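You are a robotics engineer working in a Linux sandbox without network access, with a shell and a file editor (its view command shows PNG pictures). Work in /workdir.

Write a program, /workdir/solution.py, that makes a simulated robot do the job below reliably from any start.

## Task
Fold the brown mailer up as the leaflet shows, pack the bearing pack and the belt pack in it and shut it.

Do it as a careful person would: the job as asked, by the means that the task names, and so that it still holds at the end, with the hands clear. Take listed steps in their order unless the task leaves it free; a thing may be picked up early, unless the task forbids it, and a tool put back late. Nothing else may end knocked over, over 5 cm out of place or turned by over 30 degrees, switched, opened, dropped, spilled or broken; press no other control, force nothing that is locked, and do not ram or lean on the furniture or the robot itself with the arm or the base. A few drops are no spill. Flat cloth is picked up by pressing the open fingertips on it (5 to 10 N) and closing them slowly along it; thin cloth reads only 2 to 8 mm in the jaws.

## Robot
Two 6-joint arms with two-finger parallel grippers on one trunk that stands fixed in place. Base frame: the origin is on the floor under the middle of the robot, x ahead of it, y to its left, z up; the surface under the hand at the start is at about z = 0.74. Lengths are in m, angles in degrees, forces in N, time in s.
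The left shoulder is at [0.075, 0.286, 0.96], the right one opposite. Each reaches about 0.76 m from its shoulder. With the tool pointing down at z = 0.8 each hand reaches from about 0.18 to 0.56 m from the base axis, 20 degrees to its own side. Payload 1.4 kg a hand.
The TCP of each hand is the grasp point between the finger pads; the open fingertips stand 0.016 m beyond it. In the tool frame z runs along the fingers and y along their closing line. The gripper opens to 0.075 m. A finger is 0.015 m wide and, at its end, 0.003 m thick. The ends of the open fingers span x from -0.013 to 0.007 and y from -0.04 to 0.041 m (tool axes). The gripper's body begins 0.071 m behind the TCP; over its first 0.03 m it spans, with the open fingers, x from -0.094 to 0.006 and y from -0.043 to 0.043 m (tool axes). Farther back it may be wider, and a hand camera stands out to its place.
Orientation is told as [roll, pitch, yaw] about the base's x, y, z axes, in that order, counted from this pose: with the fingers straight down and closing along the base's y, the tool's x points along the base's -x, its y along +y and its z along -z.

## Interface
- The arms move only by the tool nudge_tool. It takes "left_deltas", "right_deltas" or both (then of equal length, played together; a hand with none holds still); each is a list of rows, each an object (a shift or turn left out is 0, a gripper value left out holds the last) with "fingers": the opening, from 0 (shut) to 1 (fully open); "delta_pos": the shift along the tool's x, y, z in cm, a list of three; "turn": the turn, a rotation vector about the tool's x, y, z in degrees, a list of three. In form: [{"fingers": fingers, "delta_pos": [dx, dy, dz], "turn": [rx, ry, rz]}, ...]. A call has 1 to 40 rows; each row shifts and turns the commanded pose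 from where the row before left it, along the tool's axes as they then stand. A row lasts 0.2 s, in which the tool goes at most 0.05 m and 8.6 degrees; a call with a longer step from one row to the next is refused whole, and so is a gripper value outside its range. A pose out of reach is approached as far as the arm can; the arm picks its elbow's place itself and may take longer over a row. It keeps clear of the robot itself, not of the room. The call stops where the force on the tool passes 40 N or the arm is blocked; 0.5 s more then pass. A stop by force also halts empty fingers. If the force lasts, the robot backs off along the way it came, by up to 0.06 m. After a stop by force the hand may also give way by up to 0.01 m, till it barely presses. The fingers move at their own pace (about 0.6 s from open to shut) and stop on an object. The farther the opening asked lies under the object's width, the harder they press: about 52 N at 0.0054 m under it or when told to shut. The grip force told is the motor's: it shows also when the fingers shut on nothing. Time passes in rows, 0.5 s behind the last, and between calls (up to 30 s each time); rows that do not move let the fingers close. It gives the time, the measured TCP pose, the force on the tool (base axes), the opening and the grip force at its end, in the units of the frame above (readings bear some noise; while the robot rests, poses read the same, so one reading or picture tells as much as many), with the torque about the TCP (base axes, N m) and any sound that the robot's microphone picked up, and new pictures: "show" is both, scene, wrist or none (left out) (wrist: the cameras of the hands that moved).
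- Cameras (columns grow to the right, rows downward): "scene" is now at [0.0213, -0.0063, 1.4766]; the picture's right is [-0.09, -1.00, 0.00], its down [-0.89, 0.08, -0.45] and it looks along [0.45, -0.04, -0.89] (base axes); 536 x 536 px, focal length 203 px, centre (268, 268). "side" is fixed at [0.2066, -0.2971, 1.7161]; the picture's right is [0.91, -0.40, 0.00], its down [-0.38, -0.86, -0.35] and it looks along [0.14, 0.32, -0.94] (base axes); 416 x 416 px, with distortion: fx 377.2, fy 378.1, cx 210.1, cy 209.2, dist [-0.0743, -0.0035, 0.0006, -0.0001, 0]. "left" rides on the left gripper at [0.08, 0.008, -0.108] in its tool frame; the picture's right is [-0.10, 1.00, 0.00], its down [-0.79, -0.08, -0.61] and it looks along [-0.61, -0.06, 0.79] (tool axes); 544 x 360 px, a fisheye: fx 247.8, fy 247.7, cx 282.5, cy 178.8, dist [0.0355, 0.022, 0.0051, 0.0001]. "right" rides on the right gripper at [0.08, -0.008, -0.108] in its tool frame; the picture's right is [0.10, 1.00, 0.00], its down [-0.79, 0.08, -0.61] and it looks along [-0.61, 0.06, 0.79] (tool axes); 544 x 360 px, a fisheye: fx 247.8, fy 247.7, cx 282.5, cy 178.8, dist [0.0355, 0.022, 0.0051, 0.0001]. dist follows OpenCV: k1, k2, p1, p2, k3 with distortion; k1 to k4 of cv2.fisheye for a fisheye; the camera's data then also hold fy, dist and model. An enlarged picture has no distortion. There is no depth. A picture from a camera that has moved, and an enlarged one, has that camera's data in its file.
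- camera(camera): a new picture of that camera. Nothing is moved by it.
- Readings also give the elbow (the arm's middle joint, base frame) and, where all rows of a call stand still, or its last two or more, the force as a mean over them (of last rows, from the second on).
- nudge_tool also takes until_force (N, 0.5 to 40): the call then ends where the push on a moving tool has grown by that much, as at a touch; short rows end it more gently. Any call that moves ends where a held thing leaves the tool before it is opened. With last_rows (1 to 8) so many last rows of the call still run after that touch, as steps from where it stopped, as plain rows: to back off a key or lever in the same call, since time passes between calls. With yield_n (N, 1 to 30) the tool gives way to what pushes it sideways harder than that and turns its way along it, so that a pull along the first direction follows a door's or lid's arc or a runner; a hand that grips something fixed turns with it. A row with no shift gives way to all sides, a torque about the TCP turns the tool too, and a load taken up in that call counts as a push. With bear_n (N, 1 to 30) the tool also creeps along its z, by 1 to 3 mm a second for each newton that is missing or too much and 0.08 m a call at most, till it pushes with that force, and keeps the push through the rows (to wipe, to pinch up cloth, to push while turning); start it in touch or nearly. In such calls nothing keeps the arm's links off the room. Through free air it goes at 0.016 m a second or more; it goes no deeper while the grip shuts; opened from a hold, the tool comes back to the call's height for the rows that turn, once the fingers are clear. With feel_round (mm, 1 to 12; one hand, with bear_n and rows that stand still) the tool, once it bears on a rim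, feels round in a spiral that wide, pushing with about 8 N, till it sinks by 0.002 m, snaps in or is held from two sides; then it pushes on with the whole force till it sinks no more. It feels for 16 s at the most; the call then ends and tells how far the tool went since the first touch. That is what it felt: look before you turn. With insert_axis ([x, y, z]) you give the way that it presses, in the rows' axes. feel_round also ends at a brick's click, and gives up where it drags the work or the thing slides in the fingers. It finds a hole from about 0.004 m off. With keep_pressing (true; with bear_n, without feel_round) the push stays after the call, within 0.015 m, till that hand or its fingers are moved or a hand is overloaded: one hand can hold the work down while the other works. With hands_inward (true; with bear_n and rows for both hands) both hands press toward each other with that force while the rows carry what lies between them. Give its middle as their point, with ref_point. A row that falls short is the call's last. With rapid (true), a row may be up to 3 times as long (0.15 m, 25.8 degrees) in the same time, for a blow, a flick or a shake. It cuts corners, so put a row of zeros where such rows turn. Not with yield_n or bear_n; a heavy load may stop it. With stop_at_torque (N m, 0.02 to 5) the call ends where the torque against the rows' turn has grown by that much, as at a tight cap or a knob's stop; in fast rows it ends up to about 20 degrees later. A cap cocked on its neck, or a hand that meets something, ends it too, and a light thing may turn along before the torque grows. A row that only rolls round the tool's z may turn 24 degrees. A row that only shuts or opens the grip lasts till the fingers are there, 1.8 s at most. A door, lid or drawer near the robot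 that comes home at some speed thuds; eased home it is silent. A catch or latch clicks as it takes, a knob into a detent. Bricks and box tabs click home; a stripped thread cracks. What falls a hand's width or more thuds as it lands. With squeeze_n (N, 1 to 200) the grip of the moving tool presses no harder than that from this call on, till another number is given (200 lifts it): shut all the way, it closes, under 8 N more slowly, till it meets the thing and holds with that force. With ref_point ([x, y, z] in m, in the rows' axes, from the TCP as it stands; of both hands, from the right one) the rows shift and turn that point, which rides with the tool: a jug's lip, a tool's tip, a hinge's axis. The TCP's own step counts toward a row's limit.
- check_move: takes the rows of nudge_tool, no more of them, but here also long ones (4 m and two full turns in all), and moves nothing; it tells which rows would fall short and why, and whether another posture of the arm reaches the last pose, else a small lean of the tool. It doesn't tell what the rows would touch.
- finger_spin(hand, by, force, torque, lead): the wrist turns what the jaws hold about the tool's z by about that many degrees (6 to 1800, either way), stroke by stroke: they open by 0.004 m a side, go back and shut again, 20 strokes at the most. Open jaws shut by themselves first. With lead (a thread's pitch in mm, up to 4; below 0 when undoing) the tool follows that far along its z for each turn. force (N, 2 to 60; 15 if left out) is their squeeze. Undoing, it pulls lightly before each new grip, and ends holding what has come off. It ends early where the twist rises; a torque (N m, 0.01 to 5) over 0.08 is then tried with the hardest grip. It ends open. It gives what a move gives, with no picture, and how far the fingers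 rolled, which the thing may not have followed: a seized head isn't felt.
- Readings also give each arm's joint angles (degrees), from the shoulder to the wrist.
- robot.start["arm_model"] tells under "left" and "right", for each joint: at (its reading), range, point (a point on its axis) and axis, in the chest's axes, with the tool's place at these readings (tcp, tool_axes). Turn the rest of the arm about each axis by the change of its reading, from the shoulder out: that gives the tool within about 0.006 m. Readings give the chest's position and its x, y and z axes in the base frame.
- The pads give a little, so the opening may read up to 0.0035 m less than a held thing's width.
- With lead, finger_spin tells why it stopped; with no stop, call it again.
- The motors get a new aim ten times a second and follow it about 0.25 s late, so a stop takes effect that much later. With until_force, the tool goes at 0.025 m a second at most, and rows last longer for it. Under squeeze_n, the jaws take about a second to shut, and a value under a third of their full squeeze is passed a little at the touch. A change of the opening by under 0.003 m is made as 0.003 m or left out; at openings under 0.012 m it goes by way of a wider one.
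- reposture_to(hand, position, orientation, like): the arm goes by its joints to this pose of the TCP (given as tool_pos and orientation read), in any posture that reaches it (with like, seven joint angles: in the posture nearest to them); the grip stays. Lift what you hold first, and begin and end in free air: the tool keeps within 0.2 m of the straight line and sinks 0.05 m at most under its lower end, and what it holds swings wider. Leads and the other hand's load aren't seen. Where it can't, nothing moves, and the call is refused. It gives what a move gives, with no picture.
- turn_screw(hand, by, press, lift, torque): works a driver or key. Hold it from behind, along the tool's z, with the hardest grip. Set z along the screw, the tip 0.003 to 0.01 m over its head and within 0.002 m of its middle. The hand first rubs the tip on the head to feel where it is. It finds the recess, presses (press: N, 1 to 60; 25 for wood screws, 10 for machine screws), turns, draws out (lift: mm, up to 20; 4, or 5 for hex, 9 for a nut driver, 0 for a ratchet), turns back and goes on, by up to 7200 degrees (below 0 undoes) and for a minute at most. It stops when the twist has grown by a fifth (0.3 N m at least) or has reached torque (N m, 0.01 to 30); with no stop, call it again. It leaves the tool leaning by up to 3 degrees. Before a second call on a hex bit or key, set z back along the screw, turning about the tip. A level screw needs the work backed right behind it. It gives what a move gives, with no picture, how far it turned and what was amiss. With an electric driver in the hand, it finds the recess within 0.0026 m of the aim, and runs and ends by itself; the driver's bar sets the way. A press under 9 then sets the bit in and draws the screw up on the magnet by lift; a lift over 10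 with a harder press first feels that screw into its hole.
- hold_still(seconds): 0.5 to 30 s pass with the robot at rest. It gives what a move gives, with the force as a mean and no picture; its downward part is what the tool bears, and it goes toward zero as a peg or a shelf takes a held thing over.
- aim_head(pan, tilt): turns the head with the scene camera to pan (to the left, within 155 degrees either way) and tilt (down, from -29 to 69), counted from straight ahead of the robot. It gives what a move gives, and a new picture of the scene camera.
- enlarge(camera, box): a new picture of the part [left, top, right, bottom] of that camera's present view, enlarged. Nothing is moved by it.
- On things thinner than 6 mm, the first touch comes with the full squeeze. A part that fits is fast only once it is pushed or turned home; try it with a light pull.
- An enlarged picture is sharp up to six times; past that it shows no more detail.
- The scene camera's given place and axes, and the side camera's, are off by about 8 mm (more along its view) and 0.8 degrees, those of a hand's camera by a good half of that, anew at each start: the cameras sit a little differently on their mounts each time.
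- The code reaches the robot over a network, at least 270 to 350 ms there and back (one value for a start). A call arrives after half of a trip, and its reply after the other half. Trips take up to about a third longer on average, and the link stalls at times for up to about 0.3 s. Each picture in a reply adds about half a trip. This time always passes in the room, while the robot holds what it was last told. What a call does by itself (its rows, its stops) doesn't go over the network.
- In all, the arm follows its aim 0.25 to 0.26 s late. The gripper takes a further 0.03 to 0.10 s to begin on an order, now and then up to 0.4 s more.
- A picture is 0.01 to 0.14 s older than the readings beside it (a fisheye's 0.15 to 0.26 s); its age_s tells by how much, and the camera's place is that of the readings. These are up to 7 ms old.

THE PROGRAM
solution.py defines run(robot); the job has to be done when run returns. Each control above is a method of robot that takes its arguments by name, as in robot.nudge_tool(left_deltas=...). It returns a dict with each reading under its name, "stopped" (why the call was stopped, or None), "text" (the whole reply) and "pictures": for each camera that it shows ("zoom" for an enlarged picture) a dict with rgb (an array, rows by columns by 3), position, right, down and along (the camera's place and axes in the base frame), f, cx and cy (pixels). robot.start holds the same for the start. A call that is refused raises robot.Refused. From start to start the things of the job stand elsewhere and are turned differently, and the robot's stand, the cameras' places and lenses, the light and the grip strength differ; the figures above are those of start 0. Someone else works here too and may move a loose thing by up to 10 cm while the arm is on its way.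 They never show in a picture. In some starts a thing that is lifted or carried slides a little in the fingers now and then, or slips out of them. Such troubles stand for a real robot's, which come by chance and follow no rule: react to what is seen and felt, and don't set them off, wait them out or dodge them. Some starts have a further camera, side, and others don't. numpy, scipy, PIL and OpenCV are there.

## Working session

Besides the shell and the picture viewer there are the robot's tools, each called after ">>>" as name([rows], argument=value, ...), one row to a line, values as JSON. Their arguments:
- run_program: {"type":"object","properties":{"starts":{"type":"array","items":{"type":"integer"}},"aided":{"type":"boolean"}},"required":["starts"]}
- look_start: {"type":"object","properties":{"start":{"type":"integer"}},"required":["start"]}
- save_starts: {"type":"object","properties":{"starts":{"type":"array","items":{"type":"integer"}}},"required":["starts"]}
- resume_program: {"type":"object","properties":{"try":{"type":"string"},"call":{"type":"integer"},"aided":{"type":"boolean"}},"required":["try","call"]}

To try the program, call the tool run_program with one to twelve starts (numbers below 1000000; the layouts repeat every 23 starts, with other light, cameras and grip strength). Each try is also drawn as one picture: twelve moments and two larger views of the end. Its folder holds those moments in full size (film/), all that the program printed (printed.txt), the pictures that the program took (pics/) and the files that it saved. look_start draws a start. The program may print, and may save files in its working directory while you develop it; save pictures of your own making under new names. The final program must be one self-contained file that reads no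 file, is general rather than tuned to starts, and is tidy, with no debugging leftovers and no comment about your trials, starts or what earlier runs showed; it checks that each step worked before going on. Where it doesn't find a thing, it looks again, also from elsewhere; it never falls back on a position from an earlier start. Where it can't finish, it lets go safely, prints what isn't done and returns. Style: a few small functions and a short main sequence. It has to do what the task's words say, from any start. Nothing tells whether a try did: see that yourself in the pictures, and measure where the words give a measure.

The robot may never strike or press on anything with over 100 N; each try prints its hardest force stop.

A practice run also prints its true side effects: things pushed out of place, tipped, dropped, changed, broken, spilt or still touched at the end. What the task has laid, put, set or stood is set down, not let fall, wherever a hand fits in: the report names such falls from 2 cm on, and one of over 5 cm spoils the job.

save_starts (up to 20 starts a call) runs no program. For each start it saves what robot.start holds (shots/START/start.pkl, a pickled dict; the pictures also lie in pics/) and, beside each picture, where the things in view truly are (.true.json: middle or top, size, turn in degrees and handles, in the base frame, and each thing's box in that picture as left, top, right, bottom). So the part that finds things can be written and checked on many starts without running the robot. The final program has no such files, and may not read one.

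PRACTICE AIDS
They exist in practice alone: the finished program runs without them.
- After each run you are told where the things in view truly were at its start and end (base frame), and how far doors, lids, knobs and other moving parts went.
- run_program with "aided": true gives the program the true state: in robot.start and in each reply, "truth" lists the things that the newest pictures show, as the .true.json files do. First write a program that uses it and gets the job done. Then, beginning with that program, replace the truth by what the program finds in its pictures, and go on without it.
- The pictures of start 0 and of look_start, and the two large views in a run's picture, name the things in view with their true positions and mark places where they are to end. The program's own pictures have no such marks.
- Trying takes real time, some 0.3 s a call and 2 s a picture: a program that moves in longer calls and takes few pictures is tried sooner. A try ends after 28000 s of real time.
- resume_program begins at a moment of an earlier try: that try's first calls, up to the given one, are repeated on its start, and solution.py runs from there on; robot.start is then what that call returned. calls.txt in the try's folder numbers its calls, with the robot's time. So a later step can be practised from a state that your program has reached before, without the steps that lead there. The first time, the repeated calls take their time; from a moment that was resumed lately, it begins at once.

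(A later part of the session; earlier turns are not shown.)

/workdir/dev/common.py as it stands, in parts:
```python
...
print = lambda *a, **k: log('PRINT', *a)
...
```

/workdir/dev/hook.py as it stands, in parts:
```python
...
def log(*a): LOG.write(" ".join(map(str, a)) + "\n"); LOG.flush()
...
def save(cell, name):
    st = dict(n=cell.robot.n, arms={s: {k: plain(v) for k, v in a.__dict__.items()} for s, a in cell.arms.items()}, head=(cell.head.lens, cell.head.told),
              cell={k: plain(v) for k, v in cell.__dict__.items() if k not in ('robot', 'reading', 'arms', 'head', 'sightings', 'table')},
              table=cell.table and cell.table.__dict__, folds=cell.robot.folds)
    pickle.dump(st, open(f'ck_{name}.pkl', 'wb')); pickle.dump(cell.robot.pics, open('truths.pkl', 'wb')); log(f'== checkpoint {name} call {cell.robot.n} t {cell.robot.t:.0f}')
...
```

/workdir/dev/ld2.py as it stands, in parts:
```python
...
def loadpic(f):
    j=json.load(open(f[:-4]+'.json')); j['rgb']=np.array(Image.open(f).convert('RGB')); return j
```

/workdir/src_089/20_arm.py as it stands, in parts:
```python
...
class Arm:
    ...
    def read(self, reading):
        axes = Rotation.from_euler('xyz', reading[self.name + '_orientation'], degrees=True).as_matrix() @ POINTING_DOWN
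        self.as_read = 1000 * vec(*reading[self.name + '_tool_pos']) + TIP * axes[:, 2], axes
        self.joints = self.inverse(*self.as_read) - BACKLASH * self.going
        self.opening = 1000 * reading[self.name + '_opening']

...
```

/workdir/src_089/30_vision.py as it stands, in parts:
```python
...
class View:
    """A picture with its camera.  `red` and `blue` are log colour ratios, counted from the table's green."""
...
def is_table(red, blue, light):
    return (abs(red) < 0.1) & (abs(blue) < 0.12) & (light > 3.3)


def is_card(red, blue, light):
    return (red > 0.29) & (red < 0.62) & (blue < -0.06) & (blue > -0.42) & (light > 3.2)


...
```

```bash
cd /workdir; cat src/80_jobs.py src/70_packs.py; cat runs/089_start23/log.txt | cut -c1-220 | head -70
```

```text
# ---------------------------------------------------------------- the job

def fold(cell, jobs):
    """Does the first of the jobs, and tells whether its creases stand as they should."""
    job, method = jobs[0], bring_within_reach(cell, jobs)
    method.work(Hand(cell, method.side), Hand(cell, -method.side))
    cell.box = cell.box.changed(folds={name: angle for name, angle in job.folds.items() if not cell.box.is_settled(name)})
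    cell.track(*job.folds)
    return all(cell.box.folds[name] >= least for name, least in job.least.items())


def shut(cell, jobs):
    return fold(cell, jobs) and is_lid_down(cell)


Job = namedtuple('Job', 'name methods folds least do', defaults=({}, {}, fold))


def either_hand(work, sequels=()):
    return [Method(work, side, sequels) for side in SIDES]


JOBS = [
    Job('make room', [], do=make_room),
    Job('crease the lid', either_hand(crease_lid), {'lid': 12}, {'lid': 6}),
    Job('raise the back wall', either_hand(raise_back_wall), {'back': 22}, {'back': 10}),
    Job('lift the front wall', either_hand(lift_front_wall), {'front': 35}, {'front': 20}),
    Job('fold the front wall up', either_hand(fold_front_wall), {'front': 85}, {'front': 70}),
    Job('fold the back wall up', either_hand(fold_back_wall), {'back': 85, 'lid': 4}, {'back': 68}),
    *[Job('fold two ears in', [Method(fold_ears, side)], {('front ear', side): 85, ('back ear', side): 85},
          {('front ear', side): 68, ('back ear', side): 68}) for side in SIDES],
    *[job for side in SIDES for job in (
        Job('lift a side flap', [Method(lift_side_flap, side)], {('outer', side): 30}, {('outer', side): 16}),
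        Job('roll a side wall in', [Method(roll_side_wall, side)], {('outer', side): 50, ('rim', side): 50, ('inner', side): 60},
            {('inner', side): LATCHED['inner']}))],
    *[Job(name, either_hand(reach_berths), do=stow) for name in PACKS],
    Job('fold the tuck flap', either_hand(fold_tuck), {'tuck': 50}, {'tuck': RESTING['tuck']}),
    Job('fold the wings', either_hand(fold_wings, either_hand(shut_lid)), {'lid': 24}, {('wing', side): RESTING['wing'] for side in SIDES}),
    Job('shut the lid', either_hand(shut_lid), {'lid': 90}, {'lid': 62}, shut),
]


def persist(cell, jobs):
    """Does the first of the jobs, anew if need be."""
    job = jobs[0]
    for attempt in range(4):
        try:
            if job.do(cell, jobs):
                return
            print(f'{job.name}: the result is not as it should be')
        except Failed as trouble:
            print(f'{job.name}: {trouble}')
            cell.withdraw()
            cell.track(*job.folds)
    raise Failed('it did not work in four attempts')


def run(robot):
    cell, jobs = Cell(robot), list(JOBS)
    try:
        get_ready(cell)
        while jobs:
            persist(cell, jobs)
            jobs.pop(0)
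        print('The mailer is folded, packed and shut.')
    except (Failed, robot.Refused) as trouble:
        cell.withdraw()
        print(f'Stopped: {trouble}.  Not done: {"; ".join(job.name for job in jobs)}.')
# ---------------------------------------------------------------- the packs
# A pack is gripped across its width, with the hand leaning along its length.

LEANS, PACKING_LEAN = (0, 18, 33, 40), 33


def over_pack(lean, height, grip=None):
    return Way(vec(0, 0, height), tool(90, lean), grip=grip)


def reach_down(lean):
    return lambda hand, helper=None: hand.move(over_pack(lean, 70, OPEN), over_pack(lean, 8))


def grasp_comfort(cell, side, lean, frames):
    """The hand's comfort over some places of a pack.  It is less where the hand leans toward the mailer."""
    camera = flat(frames.origin + side * (100 + 1.5 * lean) * frames.axes[..., 0])
    apart = abs(camera - flat(cell.box.origin)) if cell.box.folds.get('back', 0) > 45 else np.inf
    return np.minimum(comfort(cell, Method(reach_down(lean), side), frames), np.maximum((apart - 150) / 3, ENOUGH - 1))


def grasp_frame(cell, name, side, lean):
    """The pack's frame, turned end for end if that suits the hand better, and the hand's comfort there."""
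    frames = [cell.packs[name].changed((0, 0, turn)) for turn in (0, 180)]
    comforts = grasp_comfort(cell, side, lean, stacked(frames))
    return frames[comforts.argmax()], comforts.max()


def find_packs(cell, views, names):
    """Notes where those of the named packs lie that the views show.  Tells whether they showed all."""
    found = {name: sight_pack(views, PACKS[name], cell.box.origin[2]) for name in names}
    for name in filter(found.get, names):
        cell.packs[name] = found[name]
        cell.table.clear(flat(found[name].origin), 70)
    return all(found.values())


def look_for_pack(cell, name):
    """Looks where a pack lay last, then from the parked hands, then all over the table."""
    def views():
        if name in cell.packs:
            yield cell.look(cell.packs[name].origin, 200)
        yield from map(cell.look_from_hand, SIDES)
        yield from (cell.look(vec(420, y, cell.box.origin[2]), 300) for y in (0, -350, 350))
        for side in SIDES:
            for x, y in ((330, 420), (430, 300), (330, 150)):
                cell.fly({side: [Way(vec(x, -y * side, 980), POINTING_DOWN, grip=OPEN)]})
                yield cell.look_from_hand(side)
            cell.park(side)

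    if not any(find_packs(cell, [view], [name]) for view in views()):
        raise Failed(f'the {name} was not found')
    cell.park(*SIDES)


def check_hold(hand, name):
    if abs(hand.arm.opening - PACKS[name].width) > 7:
        raise Failed(f'the {name} is not in the hand')


def pick_up(cell, name, side, lean):
    """Goes over the pack till the hand's camera shows it right below, and lifts it."""
    for _ in range(4):
        hand = Hand(cell, side, grasp_frame(cell, name, side, lean)[0])
        hand.fly(over_pack(lean, 70, OPEN))
        if not find_packs(cell, [cell.look_from_hand(side)], [name]):
            raise Failed(f'the {name} is not where it was')
        if np.linalg.norm(cell.packs[name].origin - hand.frame.origin) < 25:
            break
    hand = Hand(cell, side, grasp_frame(cell, name, side, lean)[0])
    hand.move(over_pack(lean, 35), over_pack(lean, 20), over_pack(lean, 3), over_pack(lean, 3), pace=12)
    hand.move(over_pack(lean, 3, SHUT), over_pack(lean, 3))
    check_hold(hand, name)
    hand.move(over_pack(lean, 38))


def set_down(hand, name, lean, height):
    """Carries the held pack over the origin of the hand's frame, at a height, and lowers it there."""
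    hand.move(over_pack(lean, height), pace=35)
    check_hold(hand, name)
    hand.move(over_pack(lean, 15), over_pack(lean, 2), over_pack(lean, 2), pace=12)
    hand.move(over_pack(lean, 2, PACKS[name].width + 12), over_pack(lean, 2))
    hand.move(over_pack(lean, max(height, 70)))
    hand.park()
    hand.cell.packs[name] = hand.frame


def put_aside(cell, name, route, least=-1000):
    """Moves a pack to a free spot as far as need be from the mailer's route, and turns it handily for packing."""
    places = flat(GRID[::5, ::5]).ravel()
    others = [abs(places - flat(pack.origin)) - 50 for other, pack in cell.packs.items() if other != name]
    places = places[(np.min([cell.table.room(places), *others], 0) > 50) & (cell.table.depth(places) > 45)]
    places, turns = (part.ravel() for part in np.meshgrid(places, np.exp(1j * np.radians([-70, -35, 0, 35, 70]))))
    worth = np.minimum(abs(places[:, None] - route).min(1), 335) - 0.1 * abs(places - flat(cell.packs[name].origin))
    plans = []
    for side in SIDES:
        frames = frames_at(cell, places, side * turns * (flat(cell.arms[side].shoulder) - places))
        for_packing = grasp_comfort(cell, side, PACKING_LEAN, frames)
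        for lean in LEANS:
            ease = np.minimum(np.minimum(for_packing, grasp_comfort(cell, side, lean, frames)), grasp_frame(cell, name, side, lean)[1])
            scores = np.where(ease > ENOUGH + 1, worth + 4 * np.minimum(ease, 10) - lean / 2, -np.inf)
            plans.append((scores.max(), side, lean, frame_of(frames, scores.argmax())))
    score, side, lean, spot = max(plans, key=lambda plan: plan[0])
    if score > least:
        pick_up(cell, name, side, lean)
        hand = Hand(cell, side, spot)
        hand.fly(over_pack(lean, 38))
        set_down(hand, name, lean, 38)


def make_room(cell, jobs):
    """Puts aside the packs that lie where the flat blank has to go."""
    trial, route, jobs = copy.copy(cell), [centre_and_turn(cell.box)[0]], jobs[1:]
    trial.packs = {}
    while jobs:
        goal, count = best_place(trial, jobs)
        route.append(centre_and_turn(goal)[0])
        trial.box, jobs = goal.changed(folds={name: fold for job in jobs[:count] for name, fold in job.folds.items()}), jobs[count:]
    for name, pack in list(cell.packs.items()):
        apart = abs(flat(pack.origin) - np.array(route)).min()
        if apart < 295:
            look_for_pack(cell, name)
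            put_aside(cell, name, np.array(route), apart + 20)
    return True


def reach_berths(hand, helper):
    hand.move(*[Way(vec(x, 0, height), tool(0, PACKING_LEAN), grip=60) for x in (-30, 30) for height in (5, 85)])


def is_packed(cell, name):
    """Whether a pack's colour is seen inside the mailer."""
    view, pack = cell.look(cell.box.origin, 150), PACKS[name]
    points = cell.box.point([(x, y, CARD + PACK_HEIGHT) for x in range(-76, 77, 2) for y in range(-48, 49, 2)])
    return 4 * pack.is_its_colour(*view.sample(view.project(points))).sum() > 0.15 * pack.length * pack.width


def draw_from_wall(hand):
    hand.press(PACK_HEIGHT * Z, tool(90, 33), 4, SHUT)
    hand.move(*[Way(vec(x, 0, PACK_HEIGHT), tool(90, 33), vec(1.5, 0, -4)) for x in (10, 80)], pace=12)
    hand.leave(50)


def make_handy(cell, name):
    """Finds a pack, shifts it if no hand can grip it well where it lies, and returns the hand that is to pack it."""
    def best_hand():
        return max((grasp_frame(cell, name, side, PACKING_LEAN)[1], side) for side in SIDES)

    look_for_pack(cell, name)
    if best_hand()[0] < ENOUGH + 2 and cell.table.from_end(flat(cell.packs[name].origin)) < 100:
        draw_from_wall(Hand(cell, RIGHT, Box(cell.packs[name].origin, np.angle(cell.table.inward, deg=True) + 180)))
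        look_for_pack(cell, name)
    if best_hand()[0] < ENOUGH:
        put_aside(cell, name, flat(cell.box.origin[None]))
    if best_hand()[0] < 0:
        raise Failed(f'the {name} is out of reach')
    return best_hand()[1]


def stow(cell, jobs):
    """Fetches a pack and lays it in the mailer, carrying it low and round the lid.  Tells whether it lies there."""
    name = jobs[0].name
    if not is_packed(cell, name):
        side = make_handy(cell, name)
        bring_within_reach(cell, [jobs[0]._replace(methods=[Method(reach_berths, side)]), *jobs[1:]])
        pick_up(cell, name, side, PACKING_LEAN)
        x, y, _ = cell.box.local(cell.packs[name].origin)
        round_lid = ([(np.sign(x) * 250, 60, 38)] if y > 60 else []) + [(np.sign(x) * 190, -10, 38)]
        ways = [placed(cell.box, side, Way(vec(*point) * (side, 1, 1), tool(0, PACKING_LEAN))) for point in round_lid]
        cell.fly({side: [way for way in ways if cell.arms[side].margin(way) > 2] or [cell.parking(side)]})
        cell.track()
        cell.move(side, cell.arms[side].aim._replace(tip=cell.arms[side].aim.tip * (1, 1, 0) + (cell.box.origin[2] + 85) * Z))
        set_down(Hand(cell, side, Box(cell.box.point((PACKS[name].berth, 0, CARD)), cell.box.heading - 90 * side)), name, PACKING_LEAN, 82)
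        cell.track()
        if not is_packed(cell, name):
            return False
    cell.packs.pop(name, None)
    return True


  [3] TRUE [0.391, -0.078, 0.741] 17.0 tilt 0 
  [4] TRUE 
  [5] TRUE 
  [6] TRUE 
  [7] TRUE 
  [8] TRUE 
9 14s r aim [ 31. -51. 140.] err [-2.7  0.7 -3.8] F [ 1. -7. -1.] o 75.0 
  [10] TRUE back=-0
11 18s r aim [ 98. -42. 119.] err [ 1.8 -0.7 -1. ] F [ 3.  8. -1.] o 75.0 
  [12] TRUE back=-0
13 22s r aim [ 74.   2. 109.] err [ 1.9 -0.9 -1.9] F [2. 8. 0.] o 75.0 
  [14] TRUE back=-0
15 25s r aim [ 22. -62. 119.] err [ 2.  -1.9 -1.9] F [ 4. -7. -1.] o 75.0 
  [16] TRUE back=-0
17 29s r aim [  4. -54. 129.] err [ 0.2  0.1 -2.3] F [-3.  7. -0.] o 75.0 
  [18] TRUE back=-0
20 36s l aim [-135.  -22.  140.] err [ 1.8 -4.  -0.7] F [-6. -4. -1.] o 75.0 
  [21] TRUE back=-0
22 40s l aim [-179.   28.  119.] err [-0.7  0.5 -1.5] F [ 3.  7. -1.] o 75.0 
  [23] TRUE back=-0
24 44s l aim [-131.   41.  109.] err [-1.2 -0.6 -4. ] F [ 5.  7. -0.] o 75.0 
  [25] TRUE back=-0
26 47s l aim [-141.  -41.  119.] err [-0.2  0.2 -0.8] F [-9. -2. -0.] o 75.0 
  [27] TRUE back=-0
28 51s l aim [-123.  -48.  129.] err [-2.8 -0.3 -2.8] F [8. 4. 0.] o 75.0 
  [29] TRUE back=-0
  [31] TRUE 
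  ready [392.8 -81.7 742.7] 17 edge 100 inward 17 end -650 {'belt pack': (array([ 319., -304.]), 6), 'bearing pack': (array([345., 194.]), 60)} sightings 10
== checkpoint cal call 31 t 54
PRINT make room: there is no place on the table where both hands reach the mailer
  [34] TRUE 
  seen [392.8 -81.6 742.7] 16.8 
PRINT make room: there is no place on the table where both hands reach the mailer
  [37] TRUE 
  seen [392.8 -81.6 742.7] 16.8 
PRINT make room: there is no place on the table where both hands reach the mailer
  [40] TRUE 
  seen [392.8 -81.6 742.7] 16.8 
PRINT make room: there is no place on the table where both hands reach the mailer
  [43] TRUE 
  seen [392.8 -81.7 742.7] 16.8 
STOPPED Traceback (most recent call last):
  File "solution.py", line 1878, in full
    persist(cell, JOBS[i:]); save(cell, f'j{i}')
    ~~~~~~~^^^^^^^^^^^^^^^^
  File "solution.py", line 1752, in persist
    raise Failed('it did not work in four attempts')
<run_path>.Failed: it did not work in four attempts

== checkpoint stop call 43 t 69
  [44] TRUE 
```

```bash
cd /workdir; ls runs/089_start23/pics | head -8; ls runs/089_start25/pics; python3 - <<'E'
from PIL import Image
import glob
ims=[]
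for s in (23,25,26,28,30,33,35,38,43,44,34,45):
    f=sorted(glob.glob(f'runs/089_start{s}/pics/*scene*.png'))[0]
    ims.append(Image.open(f).convert('RGB').resize((400,400)))
W=Image.new('RGB',(1600,1200))
for i,im in enumerate(ims): W.paste(im,((i%4)*400,(i//4)*400))
W.save('/tmp/a.png')
E
grep -h ready runs/089_start*/log.txt | cut -c1-200
```

```text
000_left.json
000_left.png
000_right.json
000_right.png
000_scene.json
000_scene.png
000_side.json
000_side.png
000_left.json
000_left.png
000_right.json
000_right.png
000_scene.json
000_scene.png
000_side.json
000_side.png
003_scene.json
003_scene.png
004_scene.json
004_scene.png
005_scene.json
005_scene.png
006_scene.json
006_scene.png
007_scene.json
007_scene.png
008_scene.json
008_scene.png
009_scene.json
009_scene.png
  ready [392.8 -81.7 742.7] 17 edge 100 inward 17 end -650 {'belt pack': (array([ 319., -304.]), 6), 'bearing pack': (array([345., 194.]), 60)} sightings 10
    get_ready(cell); log('  ready', cell.box.origin, f'{cell.box.heading:.0f} edge {cell.table.edge:.0f} inward {np.degrees(np.angle(cell.table.inward)):.0f} end {cell.table.end:.0f}', {k: (v.origin[:
  File "solution.py", line 1111, in get_ready
  ready [403.7 -72.6 742.5] -35 edge 286 inward 1 end -478 {'belt pack': (array([ 378., -295.]), 99), 'bearing pack': (array([467., 294.]), 176)} sightings 11
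  ready [369.  -35.5 742.1] -63 edge 77 inward 11 end -610 {'belt pack': (array([ 382., -428.]), 0), 'bearing pack': (array([246., 196.]), 69)} sightings 10
    get_ready(cell); log('  ready', cell.box.origin, f'{cell.box.heading:.0f} edge {cell.table.edge:.0f} inward {np.degrees(np.angle(cell.table.inward)):.0f} end {cell.table.end:.0f}', {k: (v.origin[:
  File "solution.py", line 1111, in get_ready
  ready [437.1 -59.9 741.7] 131 edge 47 inward -16 end -850 {'belt pack': (array([ 462., -282.]), 180), 'bearing pack': (array([395., 257.]), 140)} sightings 6
    get_ready(cell); log('  ready', cell.box.origin, f'{cell.box.heading:.0f} edge {cell.table.edge:.0f} inward {np.degrees(np.angle(cell.table.inward)):.0f} end {cell.table.end:.0f}', {k: (v.origin[:
  File "solution.py", line 1111, in get_ready
  ready [ 361.6 -109.3  742.8] -15 edge 228 inward -1 end -469 {'belt pack': (array([ 418., -422.]), 42), 'bearing pack': (array([557., 171.]), 106)} sightings 10
  ready [461.4 -96.6 743.2] 21 edge 327 inward -1 end -881 {'belt pack': (array([ 434., -355.]), 72), 'bearing pack': (array([523., 186.]), 110)} sightings 9
    get_ready(cell); log('  ready', cell.box.origin, f'{cell.box.heading:.0f} edge {cell.table.edge:.0f} inward {np.degrees(np.angle(cell.table.inward)):.0f} end {cell.table.end:.0f}', {k: (v.origin[:
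  File "solution.py", line 1111, in get_ready
  ready [454.   19.  742.1] -9 edge 272 inward 8 end -521 {'belt pack': (array([ 546., -323.]), 9), 'bearing pack': (array([478., 318.]), 56)} sightings 10
  ready [ 448.5 -403.9  742.5] 173 edge 274 inward -29 end -603 {'belt pack': (array([ 165., -509.]), 11), 'bearing pack': (array([601., -69.]), 43)} sightings 10
```

View /tmp/a.png

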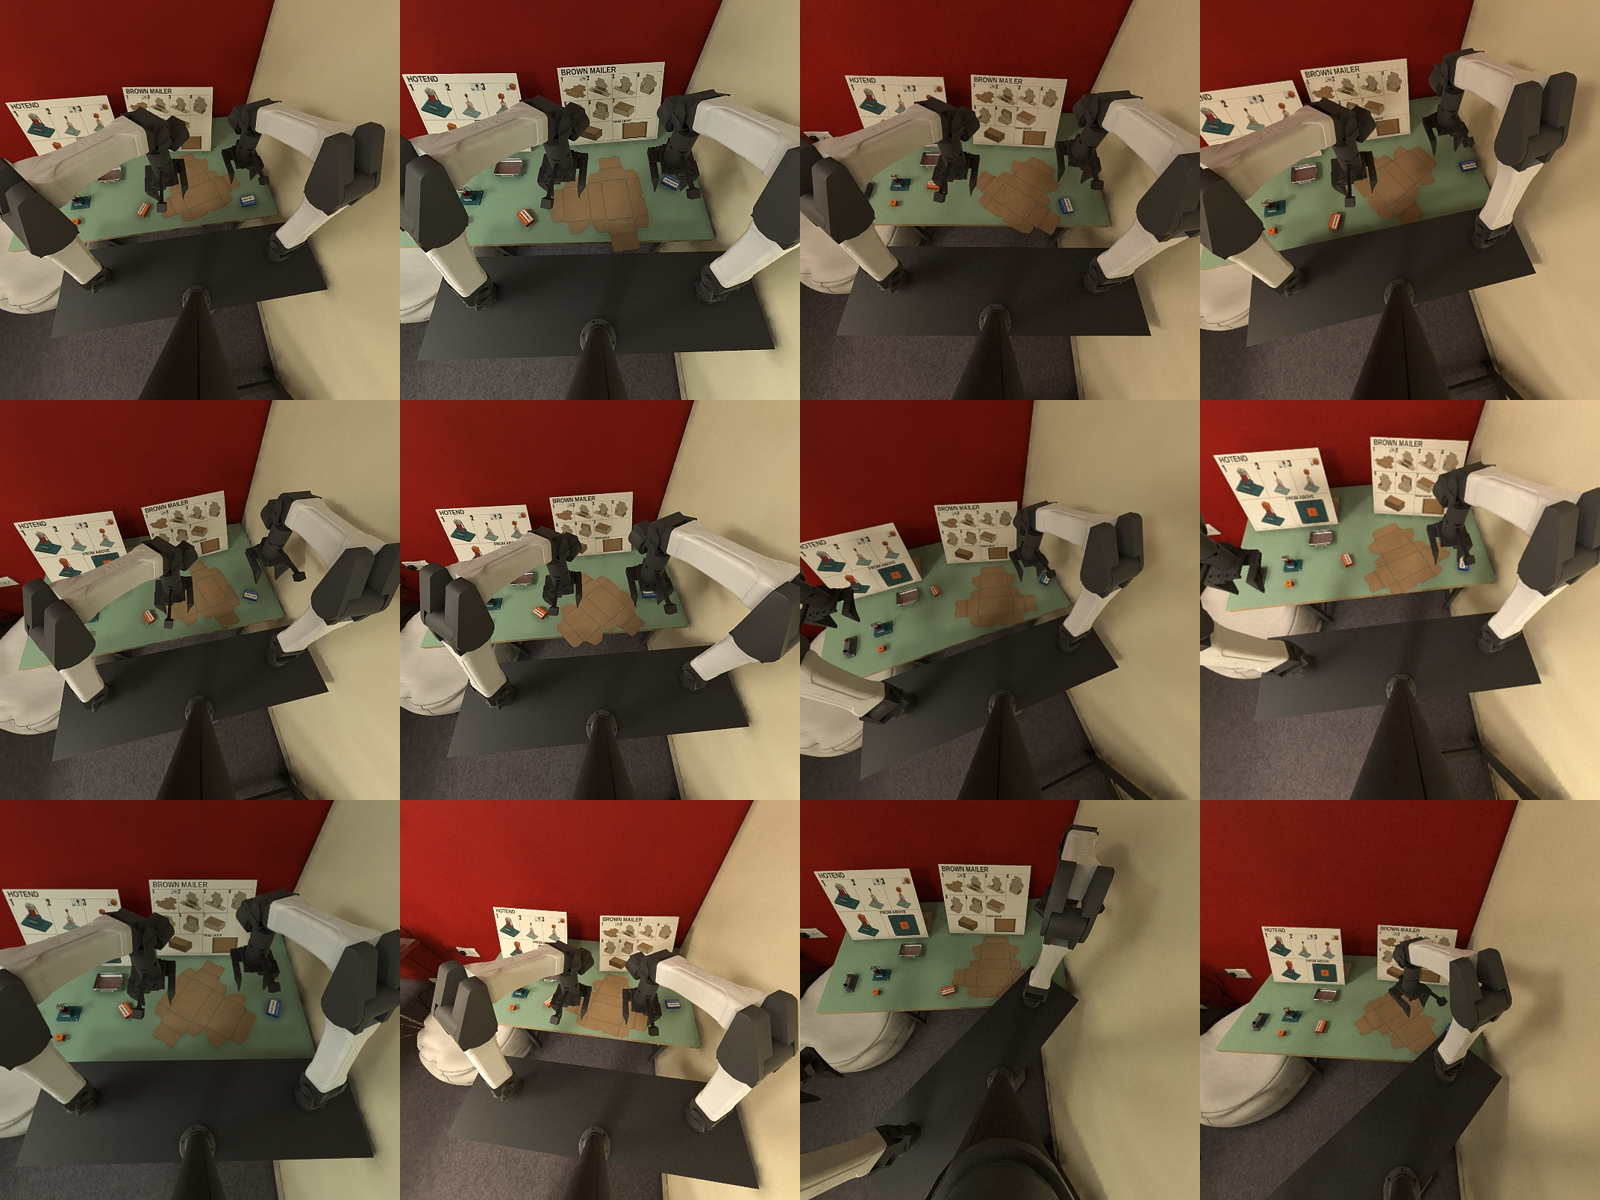

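```bash
cd /workdir; cat dev/ld2.py dev/ld.py dev/hook.py; cat src/45_table.py; ls shots | head -50; ls shots/1 shots/1/pics
```

```text
exec(open('/tmp/ld.py').read())
from PIL import Image
def unplain(o): return Way(*o[1]) if o[0] == 'Way' else Box(*o[1:]) if o[0] == 'Box' else {k: unplain(v) for k, v in o[1].items()} if o[0] == 'dict' else o[1]
def loadcell(run,ck):
    st=pickle.load(open(glob.glob(f'/workdir/runs/{run}*')[-1]+f'/ck_{ck}.pkl','rb')); cell=Cell.__new__(Cell); cell.arms={s:Arm(s) for s in SIDES}
    for s in SIDES: cell.arms[s].__dict__.update({k: unplain(v) for k, v in st['arms'][s].items()})
    cell.__dict__.update({k: unplain(v) for k, v in st['cell'].items()})
    if st['table']: cell.table = Table.__new__(Table); cell.table.__dict__.update(st['table'])
    return cell
def loadpic(f):
    j=json.load(open(f[:-4]+'.json')); j['rgb']=np.array(Image.open(f).convert('RGB')); return j
import os,pickle,time,glob,json,sys; os.chdir('/tmp')
for f in sorted(glob.glob('/workdir/src/*.py')): exec(compile(open(f).read(),f,'exec'))
np.set_printoptions(precision=1,suppress=True,linewidth=200)
def loadviews(f):
    out=[]
    for lens,eye,axes,r,b,l in pickle.load(open(f,'rb')):
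        v=View.__new__(View); v.lens,v.eye,v.axes=lens,eye,axes; v.red,v.blue,v.light=(x.astype('float32') for x in (r,b,l)); out.append(v)
    return out
# ================================================================ dev harness
import pickle, base64, time
np.set_printoptions(precision=1, suppress=True, linewidth=220)
LOG = open('log.txt', 'w')
def log(*a): LOG.write(" ".join(map(str, a)) + "\n"); LOG.flush()
SHORT = {'front wall': 'front', 'back wall': 'back', 'tuck flap': 'tuck', 'lid': 'lid'}
for _s, _n in ((1, 'right'), (-1, 'left')):
    SHORT.update({f'{_n} {a}': (b, _s) for a, b in (('front ear', 'front ear'), ('back ear', 'back ear'), ('lid wing', 'wing'), ('outer wall', 'outer'), ('wall top', 'rim'), ('inner wall', 'inner'))})
def nm(k): return k if isinstance(k, str) else k[0].replace(' ear', 'E') + 'RL'[k[1] < 0]
class Spy:
    def __init__(s, robot, n=0): s.r = robot; s.start = robot.start; s.Refused = robot.Refused; s.n = n; s.folds = {}; s.things = {}; s.cell = None; s.t = 0; s.pics = []; s.shown = {}
    def __getattr__(s, k):
        def call(**kw):
            if s.t > CAP and k != 'enlarge': raise TimeoutError('cap')
            r = getattr(s.r, k)(**kw); s.n += 1; s.t = r.get('t', s.t)
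            ex = [l for l in r['text'].split('\n') if re.search('sound|short|heard|click|thud|slip|left the', l)]
            if ex or r['stopped']: log('  !!', s.n, r['stopped'], ex)
            t = r.get('truth')
            if t and r.get('pictures'):
                now = {}
                for e in (t['things'] if isinstance(t, dict) else t):
                    n = e['name'].replace('brown mailer ', ''); s.things[n] = e
                    if n in SHORT: now[SHORT[n]] = e['now']
                was = dict(s.shown); s.shown.update({k: v for k, v in now.items() if abs(v - was.get(k, 0)) > 0.9}); s.folds.update(now); m = s.things.get('brown mailer')
                if m: log(f'  [{s.n}] TRUE', *(pose if (pose := (m['centre'], m['yaw'] + 90, 'tilt', m['tilt'])) != s.__dict__.get('pose') and not setattr(s, 'pose', pose) else ()), ' '.join(f'{nm(k)}={v:.0f}' for k, v in sorted(now.items(), key=str) if abs(v - was.get(k, 0)) > 0.9 or k in ("back",)))
                s.pics.append((s.n, dict(s.folds), now, copy.deepcopy({k: v for k, v in s.things.items() if k not in SHORT})))
            return r
        return call
_play = Cell.play
def play(self, steps, **kw):
    _play(self, steps, **kw)
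    if VERBOSE:
        for side in steps:
            if self.arms[side].aim.tip[2] > 925 and self.arms[side].aim.tip[0] < 230: continue
            a = self.arms[side]; b = self.box or Box((0, 0, 740), 90); t = a.pose()[0]
            log(f'{self.robot.n} {self.robot.t:.0f}s {a.name[0]} aim', b.local(a.aim.tip).round(0), 'err', (t - a.aim.tip) @ b.axes, 'F', (vec(*self.reading[a.name + '_force']) @ b.axes).round(0), f'o {a.opening:.1f}', f'g {self.reading[a.name + "_grasp_force"]:.0f}' * (a.opening > 1 and self.reading[a.name + "_grasp_force"] > 3))
Cell.play = play
VERBOSE = True; CAP = 1350
def cheat(cell): cell.box = cell.box.changed(folds={k: v for k, v in cell.robot.folds.items() if abs(v) > 2.5})
def plain(o):
    if isinstance(o, Way): return ('Way', tuple(o))
    if isinstance(o, Box): return ('Box', o.origin, o.heading, o.folds)
    if isinstance(o, dict): return ('dict', {k: plain(v) for k, v in o.items()})
    return ('raw', o)
def unplain(o): return Way(*o[1]) if o[0] == 'Way' else Box(*o[1:]) if o[0] == 'Box' else {k: unplain(v) for k, v in o[1].items()} if o[0] == 'dict' else o[1]
def save(cell, name):
    st = dict(n=cell.robot.n, arms={s: {k: plain(v) for k, v in a.__dict__.items()} for s, a in cell.arms.items()}, head=(cell.head.lens, cell.head.told),
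              cell={k: plain(v) for k, v in cell.__dict__.items() if k not in ('robot', 'reading', 'arms', 'head', 'sightings', 'table')},
              table=cell.table and cell.table.__dict__, folds=cell.robot.folds)
    pickle.dump(st, open(f'ck_{name}.pkl', 'wb')); pickle.dump(cell.robot.pics, open('truths.pkl', 'wb')); log(f'== checkpoint {name} call {cell.robot.n} t {cell.robot.t:.0f}')
def begin(robot):
    if STATE is None: return Cell(Spy(robot))
    import zlib
    st = pickle.loads(zlib.decompress(base64.b64decode(STATE))); cell = Cell.__new__(Cell); cell.robot = Spy(robot, st['n']); cell.robot.folds = st['folds']; cell.reading = robot.start; cell.sightings = []; cell.sounds = []
    cell.arms = {s: Arm(s) for s in SIDES}
    for s in SIDES: cell.arms[s].__dict__.update({k: unplain(v) for k, v in st['arms'][s].items()})
    cell.__dict__.update({k: unplain(v) for k, v in st['cell'].items()})
    cell.box.folds = {k: v for k, v in cell.box.folds.items() if abs(v) > 2.5 or k == 'lid'}; cell.box.heading = wrap(cell.box.heading)
    cell.head = View.__new__(View); cell.head.lens, cell.head.told = st['head']; cell.head.arm = None
    cell.table = None
    if st['table']: cell.table = Table.__new__(Table); cell.table.__dict__.update(st['table'])
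    return cell
def shot(cell, at=(0, 20, 40), r=230): return cell.look(cell.box.point(at), r)
_track = Cell.track
def track(self, *names, **kw):
    was = self.box.folds; _track(self, *names, **kw); b = self.box
    log('  seen', b.origin, f'{b.heading:.1f}', ' '.join(f'{nm(k)}={v:.0f}' for k, v in b.folds.items() if k in names or abs(v - was.get(k, 0)) > 4))
Cell.track = track
# ---------------------------------------------------------------- the table, and dragging the mailer about on it
# Places on the table are complex numbers here.

def flat(points):
    return points[..., 0] + 1j * points[..., 1]


def raised(place, height):
    return np.stack(np.broadcast_arrays(np.real(place), np.imag(place), height), -1)


class Table:
    """The table's front edge and right end, and the room on it."""

    def __init__(self, views, box):
        green = np.any([is_table(*from_above(view, box.origin[2])) for view in views], 0).astype('uint8')
        _, labels, stats, _ = cv2.connectedComponentsWithStats(cv2.morphologyEx(green, cv2.MORPH_OPEN, np.ones((5, 5))))
        top = labels == 1 + stats[1:, cv2.CC_STAT_AREA].argmax()
        hull = flat(cv2.convexHull(GRID[top].astype('float32'))[:, 0].astype(float))
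        sides = np.roll(hull, -1) - hull
        inward = 1j * sides / abs(sides)
        front = (abs(sides) * ((hull / inward).real > 0)).argmax()
        self.inward, self.edge = inward[front], (hull[front] / inward[front]).real - CELL / 2
        self.end = np.percentile((flat(GRID[top]) / self.inward).imag, 0.3)
        under_card = np.isfinite(box.first_hit(box.origin + 1e5 * Z, np.c_[GRID.reshape(-1, 2), np.zeros(top.size)]))
        self.free = top | (self.depth(flat(GRID)) < 8) | (cv2.dilate(under_card.reshape(top.shape).astype('uint8'), np.ones((7, 7))) > 0)
        self.clear(0, 0)

    def depth(self, places):
        """How far behind the front edge."""
        return (places / self.inward).real - self.edge

    def from_end(self, places):
        """How far to the left of the right end, where a wall stands."""
        return (places / self.inward).imag - self.end

    def clear(self, place, radius):
        self.free |= abs(flat(GRID) - place) < radius
        outside, inside = (cv2.distanceTransform(mask.astype('uint8'), cv2.DIST_L2, 5) for mask in (self.free, ~self.free))
        self.distances = CELL * (outside - inside)

    def room(self, places, height=0):
        """How far it is to the nearest thing that is not to be moved; such things are low, or lean away."""
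        index = [np.clip(((part - first) / CELL + 0.5).astype(int), 0, size - 1)
                 for part, first, size in zip((places.real, places.imag), GRID[0, 0], GRID.shape)]
        return np.minimum(self.distances[tuple(index)] + 0.25 * height, self.from_end(places))


GYRATION, DRAG_FORCE, CARD_FRICTION = 150, 6, 0.35
DRAG_SPOTS = np.array([complex(x, y) for x in range(-180, 181, 30) for y in range(-30, 31, 30) if abs(x) != 90] +
                      [complex(x, y) for x in range(-60, 61, 30) for y in (-85, 80, 125, 155, 185)])


def footprint(box):
    """Points of the mailer's outline seen from above, from its centre of mass."""
    hull = cv2.convexHull(box.local(box.edges()[0])[:, :2].astype('float32'))[:, 0]
    return flat(border(cv2.approxPolyDP(hull, 3, True)[:, 0].astype(float), 22)[0] - box.middle())


def centre_and_turn(box):
    return flat(box.point(box.middle())), flat(box.axes[:, 0])


def room_for(cell, places):
    return np.min([cell.table.room(places)] + [abs(places - flat(pack.origin)) - 40 for pack in cell.packs.values()], 0)


def way_to_go(centre, turn, goal):
    """About how far the mailer has yet to be dragged; turning it also shifts it."""
    goal_centre, goal_turn = centre_and_turn(goal)
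    shift, swing = abs(centre - goal_centre), 125 * abs(np.angle(turn / goal_turn))
    return np.maximum(shift, swing) + 0.3 * (shift + swing)


def plan_stroke(cell, goal):
    """The best stroke of one fingertip, behind which the card trails: the hand, the tip's path and the mailer after it."""
    table, box = cell.table, cell.box
    centre, turn = centre_and_turn(box)
    spots = DRAG_SPOTS[(DRAG_SPOTS.imag < 40) | (box.folds.get('back', 0) < 5)]
    lever = (spots - flat(box.middle()))[:, None, None]
    pull, length = np.exp(1j * np.radians(np.arange(0, 360, 15)))[:, None], np.r_[0:320:10]
    rate = (pull * lever.conj()).imag / (abs(lever) ** 2 + GYRATION ** 2) + 1e-9
    turns = turn * np.exp(1j * rate * length)
    centres = centre + (pull - 1j * rate * lever) * (turns - turn) / (1j * rate)
    tips = centres + turns * lever
    rooms = np.min([room_for(cell, centres + turns * point) for point in footprint(box)], 0)
    safe = ((rooms >= min(14, rooms[0, 0, 0] - 3)) & (table.depth(centres) > min(60, table.depth(centre) - 3))
            & (table.depth(tips) > 12) & (table.from_end(tips) > 90))
    costs = []
    for arm in cell.arms.values():
        reach = tips - flat(arm.shoulder)
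        fine = safe & (abs(reach) > 220) & (abs(reach) < 620) & (table.room(tips + 60 * reach / abs(reach)) > 25)
        for height, force in ((45, 0), (CARD, DRAG_FORCE)):
            fine[fine] = arm.margin(reaching(arm, raised(tips[fine], box.origin[2] + height), force * raised(CARD_FRICTION * (pull * turns)[fine], -1))) > 4
        costs.append(np.where(np.cumprod(fine, -1), way_to_go(centres, turns, goal) + 0.03 * length + 0.01 * abs(reach), np.inf))
    hand, spot, way, end = np.unravel_index(np.argmin(costs), np.shape(costs))
    if end == 0:
        raise Failed('there is no room to move the mailer')
    after = box.changed((0, 0, np.degrees(np.angle(turns[spot, way, end] / turn))))
    after.origin += raised(centres[spot, way, end] - centre_and_turn(after)[0], 0)
    return SIDES[hand], tips[spot, way, :end + 1], after


def reaching(arm, point, force=NO_FORCE):
    """A way to a point with the sail away from the shoulder, leaning back as far as the distance needs.  Takes arrays too."""
    reach = flat(point - arm.shoulder)
    angles = np.stack([np.angle(reach, deg=True) - 90, np.interp(abs(reach), (430, 630), (0, 38))], -1)
    return Way(point, Rotation.from_euler('ZX', angles, degrees=True).as_matrix() @ tool(), force, SHUT)


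def drag(cell, side, path):
    """Presses a fingertip on the card and draws it along the path."""
    arm = cell.arms[side]
    points = [raised(place, cell.box.origin[2] + CARD) for place in (*path, 1.6 * path[-1] - 0.6 * path[-2])]
    cell.fly({side: [reaching(arm, points[0] + 45 * Z)]})
    cell.move(side, *[reaching(arm, points[0] + height * Z, -force * Z) for height, force in ((10, 0), (0, 0), (0, 0), (0, DRAG_FORCE))], pace=12)
    offset = (arm.pose()[0] - points[0]) * (1, 1, 0)
    cell.move(side, *[reaching(arm, b + offset, DRAG_FORCE * (CARD_FRICTION * unit(b - a) - Z)) for a, b in zip(points, points[1:])],
              reaching(arm, points[-1] + offset, DRAG_FORCE * (CARD_FRICTION * unit(points[-1] - points[-2]) - Z)),
              reaching(arm, points[-1] + offset), reaching(arm, points[-1] + offset + 45 * Z), pace=15)
    cell.park(side)


def drag_toward(cell, goal):
    side, path, after = plan_stroke(cell, goal)
    drag(cell, side, path)
    cell.box = after
    cell.track()


0
1
10
11
12
13
14
15
16
17
18
19
2
20
21
22
3
4
5
6
7
8
9
shots/1:
pics
start.pkl

shots/1/pics:
000_left.json
000_left.png
000_left.true.json
000_right.json
000_right.png
000_right.true.json
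000_scene.json
000_scene.png
000_scene.true.json
000_side.json
000_side.png
000_side.true.json
```

```bash
cd /workdir; cat src/47_plan.py src/60_fold.py
```

```text
# ---------------------------------------------------------------- choosing where to work

Method = namedtuple('Method', 'work side sequels', defaults=((),))      # a sequel must be done in the same place
Frames = namedtuple('Frames', 'origin axes')
ENOUGH, AMPLE = 4, 8


def stacked(boxes):
    return Frames(np.array([box.origin for box in boxes]), np.array([box.axes for box in boxes]))


def frames_at(cell, places, turns):
    """Frames on the table at the places, with their X along the turns."""
    return Frames(raised(places, cell.box.origin[2]), Rotation.from_rotvec(np.angle(turns)[:, None] * Z).as_matrix())


def frame_of(frames, index):
    return Box(frames.origin[index], bearing(*frames.axes[index, :2, 1]))


def rehearse(method):
    """The ways that a method sends the hand at work and its helper, but for those that are near others."""
    frame = Box((0, 0, 0), 90, {'back': 85, 'lid': 6})
    hands, chosen = (Rehearsal(method.side, frame), Rehearsal(-method.side, frame)), []
    method.work(*hands)
    for hand in hands:
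        marks = np.array([way.tip + vec([0, 0, 0], [0, 0, -HAND], [100, 0, -128]) @ way.tool.T for way in hand.ways])
        apart = np.full(len(marks), np.inf)
        while apart.max(initial=0) > 35:
            chosen.append((hand.side, hand.ways[apart.argmax()]))
            apart = np.minimum(apart, np.linalg.norm(marks - marks[apart.argmax()], axis=2).max(1))
    return chosen


def comfort(cell, method, frames):
    """For each of some places of the mailer, how much the hands have to spare in a method, in degrees or 3 mm."""
    table = cell.table
    worst = np.max([comfort(cell, sequel, frames) for sequel in method.sequels] or [np.full(len(frames.origin), 20.0)], 0)
    for side, way in rehearse(method):
        left = np.flatnonzero(worst > -10)
        arm, way = cell.arms[side], placed(Frames(frames.origin[left], frames.axes[left]), side, way)
        points = arm.outline(way, arm.inverse(way.tip, way.tool))
        room = np.minimum(table.room(flat(points), points[..., 2] - cell.box.origin[2]).min(0), table.from_end(flat(points[-2:])).min(0) - 65)
        worst[left] = np.min([worst[left], arm.margin(way), room / 3], 0)
    return worst


def best_method(cell, methods):
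    """The method that the hands can do best where the mailer lies now, and its comfort."""
    comforts = [comfort(cell, method, stacked([cell.box]))[0] for method in methods]
    return methods[np.argmax(comforts)], max(comforts)


def best_place(cell, jobs):
    """A place for the mailer that serves the first job and many of the next, and is not far to go.  Also tells how many."""
    table, box = cell.table, cell.box
    depth, along, turn = (part.ravel() for part in np.meshgrid(np.arange(5, 330, 10), np.arange(100, 800, 20), np.arange(-180, 180, 10)))
    origins, turns = (table.edge + depth + 1j * (table.end + along)) * table.inward, table.inward * np.exp(1j * np.radians(turn - 90))
    centres = origins + turns * flat(box.middle())
    free = (np.min([room_for(cell, centres + turns * point) for point in footprint(box)], 0) > 16) & (table.depth(centres) > 45)
    frames, distance = frames_at(cell, origins[free], turns[free]), way_to_go(centres[free], turns[free], box)
    best, worst, left = (-np.inf, None, 0), np.full(free.sum(), 14.0), np.arange(free.sum())
    for count, job in enumerate(jobs, 1):
        some = Frames(frames.origin[left], frames.axes[left])
        worst[left] = np.minimum(worst[left], np.max([comfort(cell, method, some) for method in job.methods], 0))
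        left = left[worst[left] > (ENOUGH if count == 1 else AMPLE - 1)]
        if not len(left):
            break
        scores = 150 * count + 40 * worst[left] - distance[left]
        index = left[scores.argmax()]
        best = max(best, (scores.max(), index, count))
    if not best[2]:
        raise Failed('there is no place on the table where both hands reach the mailer')
    return frame_of(frames, best[1]).changed(folds=box.folds), best[2]


def carry_toward(cell, goal):
    """Takes the mailer by its front wall and slides it toward the goal, as far as the better hand can."""
    shift = np.r_[(goal.origin - cell.box.origin)[:2], wrap(goal.heading - cell.box.heading)]
    frames = [cell.box.changed(share * shift) for share in np.linspace(0, 1, 13)]
    paths = {side: [placed(frame, side, on_front_wall(Hand(cell, side))) for frame in frames] for side in SIDES}
    spare = {side: np.minimum.accumulate([cell.arms[side].margin(way) for way in paths[side]]) for side in SIDES}
    side = max(SIDES, key=lambda side: np.clip(spare[side], 0, AMPLE).sum())
    count = max(1, (spare[side] > 1).sum())
    hold_front_wall(Hand(cell, side), 0)
    cell.move(side, *paths[side][:count], pace=15)
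    cell.box = frames[count - 1]
    release_front_wall(Hand(cell, side))
    cell.track()


def bring_within_reach(cell, jobs):
    """Moves the mailer, if need be, to where the first job can be done, and returns the method for it."""
    can_carry, too_late = cell.box.folds.get('front', 0) > 60, cell.box.is_settled(('wing', RIGHT)) and cell.box.folds['lid'] > 15
    if best_method(cell, jobs[0].methods)[1] < ENOUGH + can_carry and not too_late:
        goal, count = best_place(cell, jobs)
        for stroke in range(16):
            least = np.minimum.accumulate([best_method(cell, job.methods)[1] for job in jobs[:count]])
            if least[-1] > ENOUGH + 1 or least[0] > ENOUGH and (stroke > 8 or way_to_go(*centre_and_turn(cell.box), goal) < 20):
                break
            (carry_toward if can_carry else drag_toward)(cell, goal)
        else:
            raise Failed('the mailer could not be brought to its place')
    return best_method(cell, jobs[0].methods)[0]


# ---------------------------------------------------------------- folding

HOLD = 15


def swung(hinge, outward, radius, angle, offset=0):
    """A point of a panel that lay along `outward` from its hinge and has risen by the angle, `offset` off its inner face."""
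    return hinge + radius * (cos(angle) * outward + sin(angle) * Z) + offset * (cos(angle) * Z - sin(angle) * outward)


def with_pad(point, axes, outward, force=NO_FORCE, grip=OPEN):
    """The way that puts the pad of the open hand's outer finger at a point."""
    return Way(point - grip / 2 * axes[:, 1] * np.sign(axes[:, 1] @ outward), axes, force, grip)


def lift_edge(hand, hinge, outward, radius, axes, top):
    """Catches a flat panel's edge on a finger pad and leads it up along its arc.  The pad keeps pressing toward the hinge."""
    def on_edge(angle, push, lift):
        return with_pad(swung(hinge, outward, radius, angle), axes, outward, swung(0, outward, -push, angle, lift), 40)

    hand.press(with_pad(hinge + (radius + 9) * outward, axes, outward, grip=40).tip, axes, 3, 40)
    hand.move(*[on_edge(0, push, lift) for push, lift in ((1.5, -3), (3, -3), (4.5, -3), (5, -2), (5, -1), (5, 0))],
              *[on_edge(angle, 5, min(0.9, angle / 14)) for angle in np.r_[1:14:2, 15:top + 1:3]],
              on_edge(0.8 * top, 0, 0), on_edge(0.6 * top, 0, 0), on_edge(0.5 * top, -1, 0))


def crease_lid(hand, holder, sail=90):
    """Bends the lid up a little by the tuck flap's edge, so that a finger fits under it."""
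    holder.press(vec(0, 88, 5), tool(90, 35, -10), HOLD, SHUT)
    lift_edge(hand, vec(10, 110.5, 1.5), Y, 154, tool(sail, 15, 8 * sin(sail)), 42)
    hand.leave()
    holder.leave()


def under_tuck(angle, out=0):
    return with_pad(swung(vec(50 + out, 52.5, 1.5), Y, 186, angle), spin(max(angle - 20, 0) / 2 * X) @ tool(0, 20, 65), X)


def raise_back_wall(hand, holder):
    holder.press(vec(0, 10, 5), tool(90, 35), HOLD, 60)
    hand.fly(under_tuck(12, 70))
    hand.move(under_tuck(2.5, 50), under_tuck(2.5))
    hand.move(*[under_tuck(angle) for angle in (*range(8, 87, 6), *range(80, 31, -6))], under_tuck(32, 70))
    hand.park()
    holder.leave()


BEFORE_FRONT_WALL = [Way(vec(20, -124, height), tool(90, 35, -22), grip=SHUT) for height in (90, 14)]


def behind_front_wall(angle, force=0, radius=44):
    return Way(swung(vec(20, -52.5, 1.5), -Y, radius, angle, np.interp(angle, (20, 60), (-8, -4))),
               tool(90, 35, np.interp(angle, (25, 90), (-42, -34))), swung(0, -Y, 0, angle, force), SHUT)


def lift_front_wall(hand, holder):
    """Rocks the blank onto its half raised back wall, gets a finger under the front wall and bends it up."""
    def straddling(rock, force):
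        return Way(vec(25, 52.5, 3) + spin(rock * X) @ vec(0, -12, 7), spin((10 + rock) * X) @ tool(90, 25), -force * Z, OPEN)

    hand.fly(*BEFORE_FRONT_WALL)
    holder.press(*straddling(0, 0)[:2], 2, OPEN)
    holder.move(straddling(-22, 2))
    hand.move(behind_front_wall(22, 0, 39), behind_front_wall(26, 2, 39), pace=15)
    holder.move(straddling(0, 4), straddling(5, 8), straddling(5, HOLD))
    hand.move(*[behind_front_wall(angle, 3.8, 39) for angle in range(28, 79, 5)],
              *[behind_front_wall(angle) for angle in (65, 55, 45, 35, 25)], *BEFORE_FRONT_WALL[::-1])
    hand.park()
    holder.leave()


def fold_front_wall(hand, holder, start=25, over=162):
    holder.press(vec(-14, 30, 5), tool(90, 35), HOLD, SHUT)
    hand.fly(*BEFORE_FRONT_WALL)
    hand.move(behind_front_wall(start),
              *[behind_front_wall(angle, np.interp(angle, (start, start + 20, 135, over), (0, 3, 4.5, 11))) for angle in np.linspace(start, over, 22)])
    hand.move(*[behind_front_wall(angle) for angle in np.linspace(over, 70, 7)])
    hand.leave()
    holder.leave()


def behind_lid(angle, out=0, force=0):
    """The shut fingers behind the lid, sliding down onto the back wall as that comes over."""
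    reach, gap = np.interp(angle, (80, 120, 131), (172, 100, 38)), np.interp(angle, (30, 100), (16, 5))
    crease = swung(vec(55 + out, 52.5, 1.5), Y, min(reach, 58), angle)
    return Way(swung(crease, Y, max(reach - 58, 0), angle + 18 * (reach > 58), -gap),
               tool(0, np.interp(angle, (10, 60, 120), (30, 15, 5)), np.interp(angle, (130, 150), (45, 22))),
               swung(0, Y, -min(force / 3, 0.4 + force / 5) * (angle > 80), angle, force), SHUT)


def behind_back_wall(angle, out=0, force=0):
    return Way(swung(vec(55 + out, 52.5, 1.5 + out / 3), Y, 42, angle, -6),
               tool(0, np.interp(angle, (100, 140), (-9, 5)) + out / 6, np.interp(angle, (130, 150), (45, 22))), swung(0, Y, 0, angle, force), SHUT)


def push_back_wall(hand, over, force=0):
    hand.fly(behind_back_wall(50, 110))
    hand.move(*[behind_back_wall(angle, 0, np.interp(angle, (90, over), (0, force))) for angle in (50, 70, 85, 95, over, over, 100, 90, 75, 60)],
              behind_back_wall(60, 110))


def fold_back_wall(hand, holder, start=10):
    holder.press(vec(165, 0, 5), tool(90, 38), HOLD, 60)
    hand.fly(behind_lid(start, 110))
    hand.move(behind_lid(start), *[behind_lid(angle, 0, np.interp(angle, (20, 50, 80, 120, 132, 158), (0, 0.9, 1, 2.2, 4, 22)))
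                                   for angle in (*np.linspace(start, 120, 20), *range(123, 160, 3), 159, 159)])
    hand.move(*[behind_back_wall(angle) for angle in np.linspace(158, 55, 14)], behind_back_wall(55, 110))
    hand.park()
    holder.leave()
```

```bash
cd /workdir; cp dev/ld.py /tmp/ld.py; cat > /tmp/m.py <<'E'
exec(open('/workdir/dev/ld2.py').read())
ims=[]
for s in (23,25,26,28,30,33,35,38,43,44,34,45):
    f=f'/workdir/runs/089_start{s}/pics/003_scene.png'
    p=loadpic(f); v=View(p)
    logs=np.log(cv2.GaussianBlur(p['rgb'].astype('float32'), (0, 0), 0.7) + 4)
    red,blue=logs[...,0]-logs[...,1],logs[...,2]-logs[...,1]
    print(s,'ref',(red-v.red)[0,0].round(2),(blue-v.blue)[0,0].round(2),round(float(v.table_light),2), p['f'])
    im=p['rgb'].copy()//2
    im[is_table(v.red,v.blue,v.light)]=(0,255,0); im[is_card(v.red,v.blue,v.light)]=(255,0,255)
    ims.append(Image.fromarray(im).resize((400,400)))
W=Image.new('RGB',(1600,1200))
for i,im in enumerate(ims): W.paste(im,((i%4)*400,(i//4)*400))
W.save('/tmp/a.png')
E
python3 /tmp/m.py
```

```text
23 ref 0.05 -0.19 4.78 220.3
25 ref 0.05 -0.19 4.83 275.4
26 ref -0.07 -0.33 4.69 247.5
28 ref -0.06 -0.34 4.69 237.9
30 ref 0.06 -0.18 4.81 220.2
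33 ref 0.06 -0.17 4.81 228.1
35 ref -0.08 -0.3 4.62 207.6
38 ref -0.08 -0.29 4.92 236.1
43 ref 0.03 -0.25 4.84 271.9
44 ref -0.07 -0.31 4.95 221.1
34 ref 0.05 -0.21 4.71 223.3
45 ref -0.1 -0.32 4.82 235.0
```

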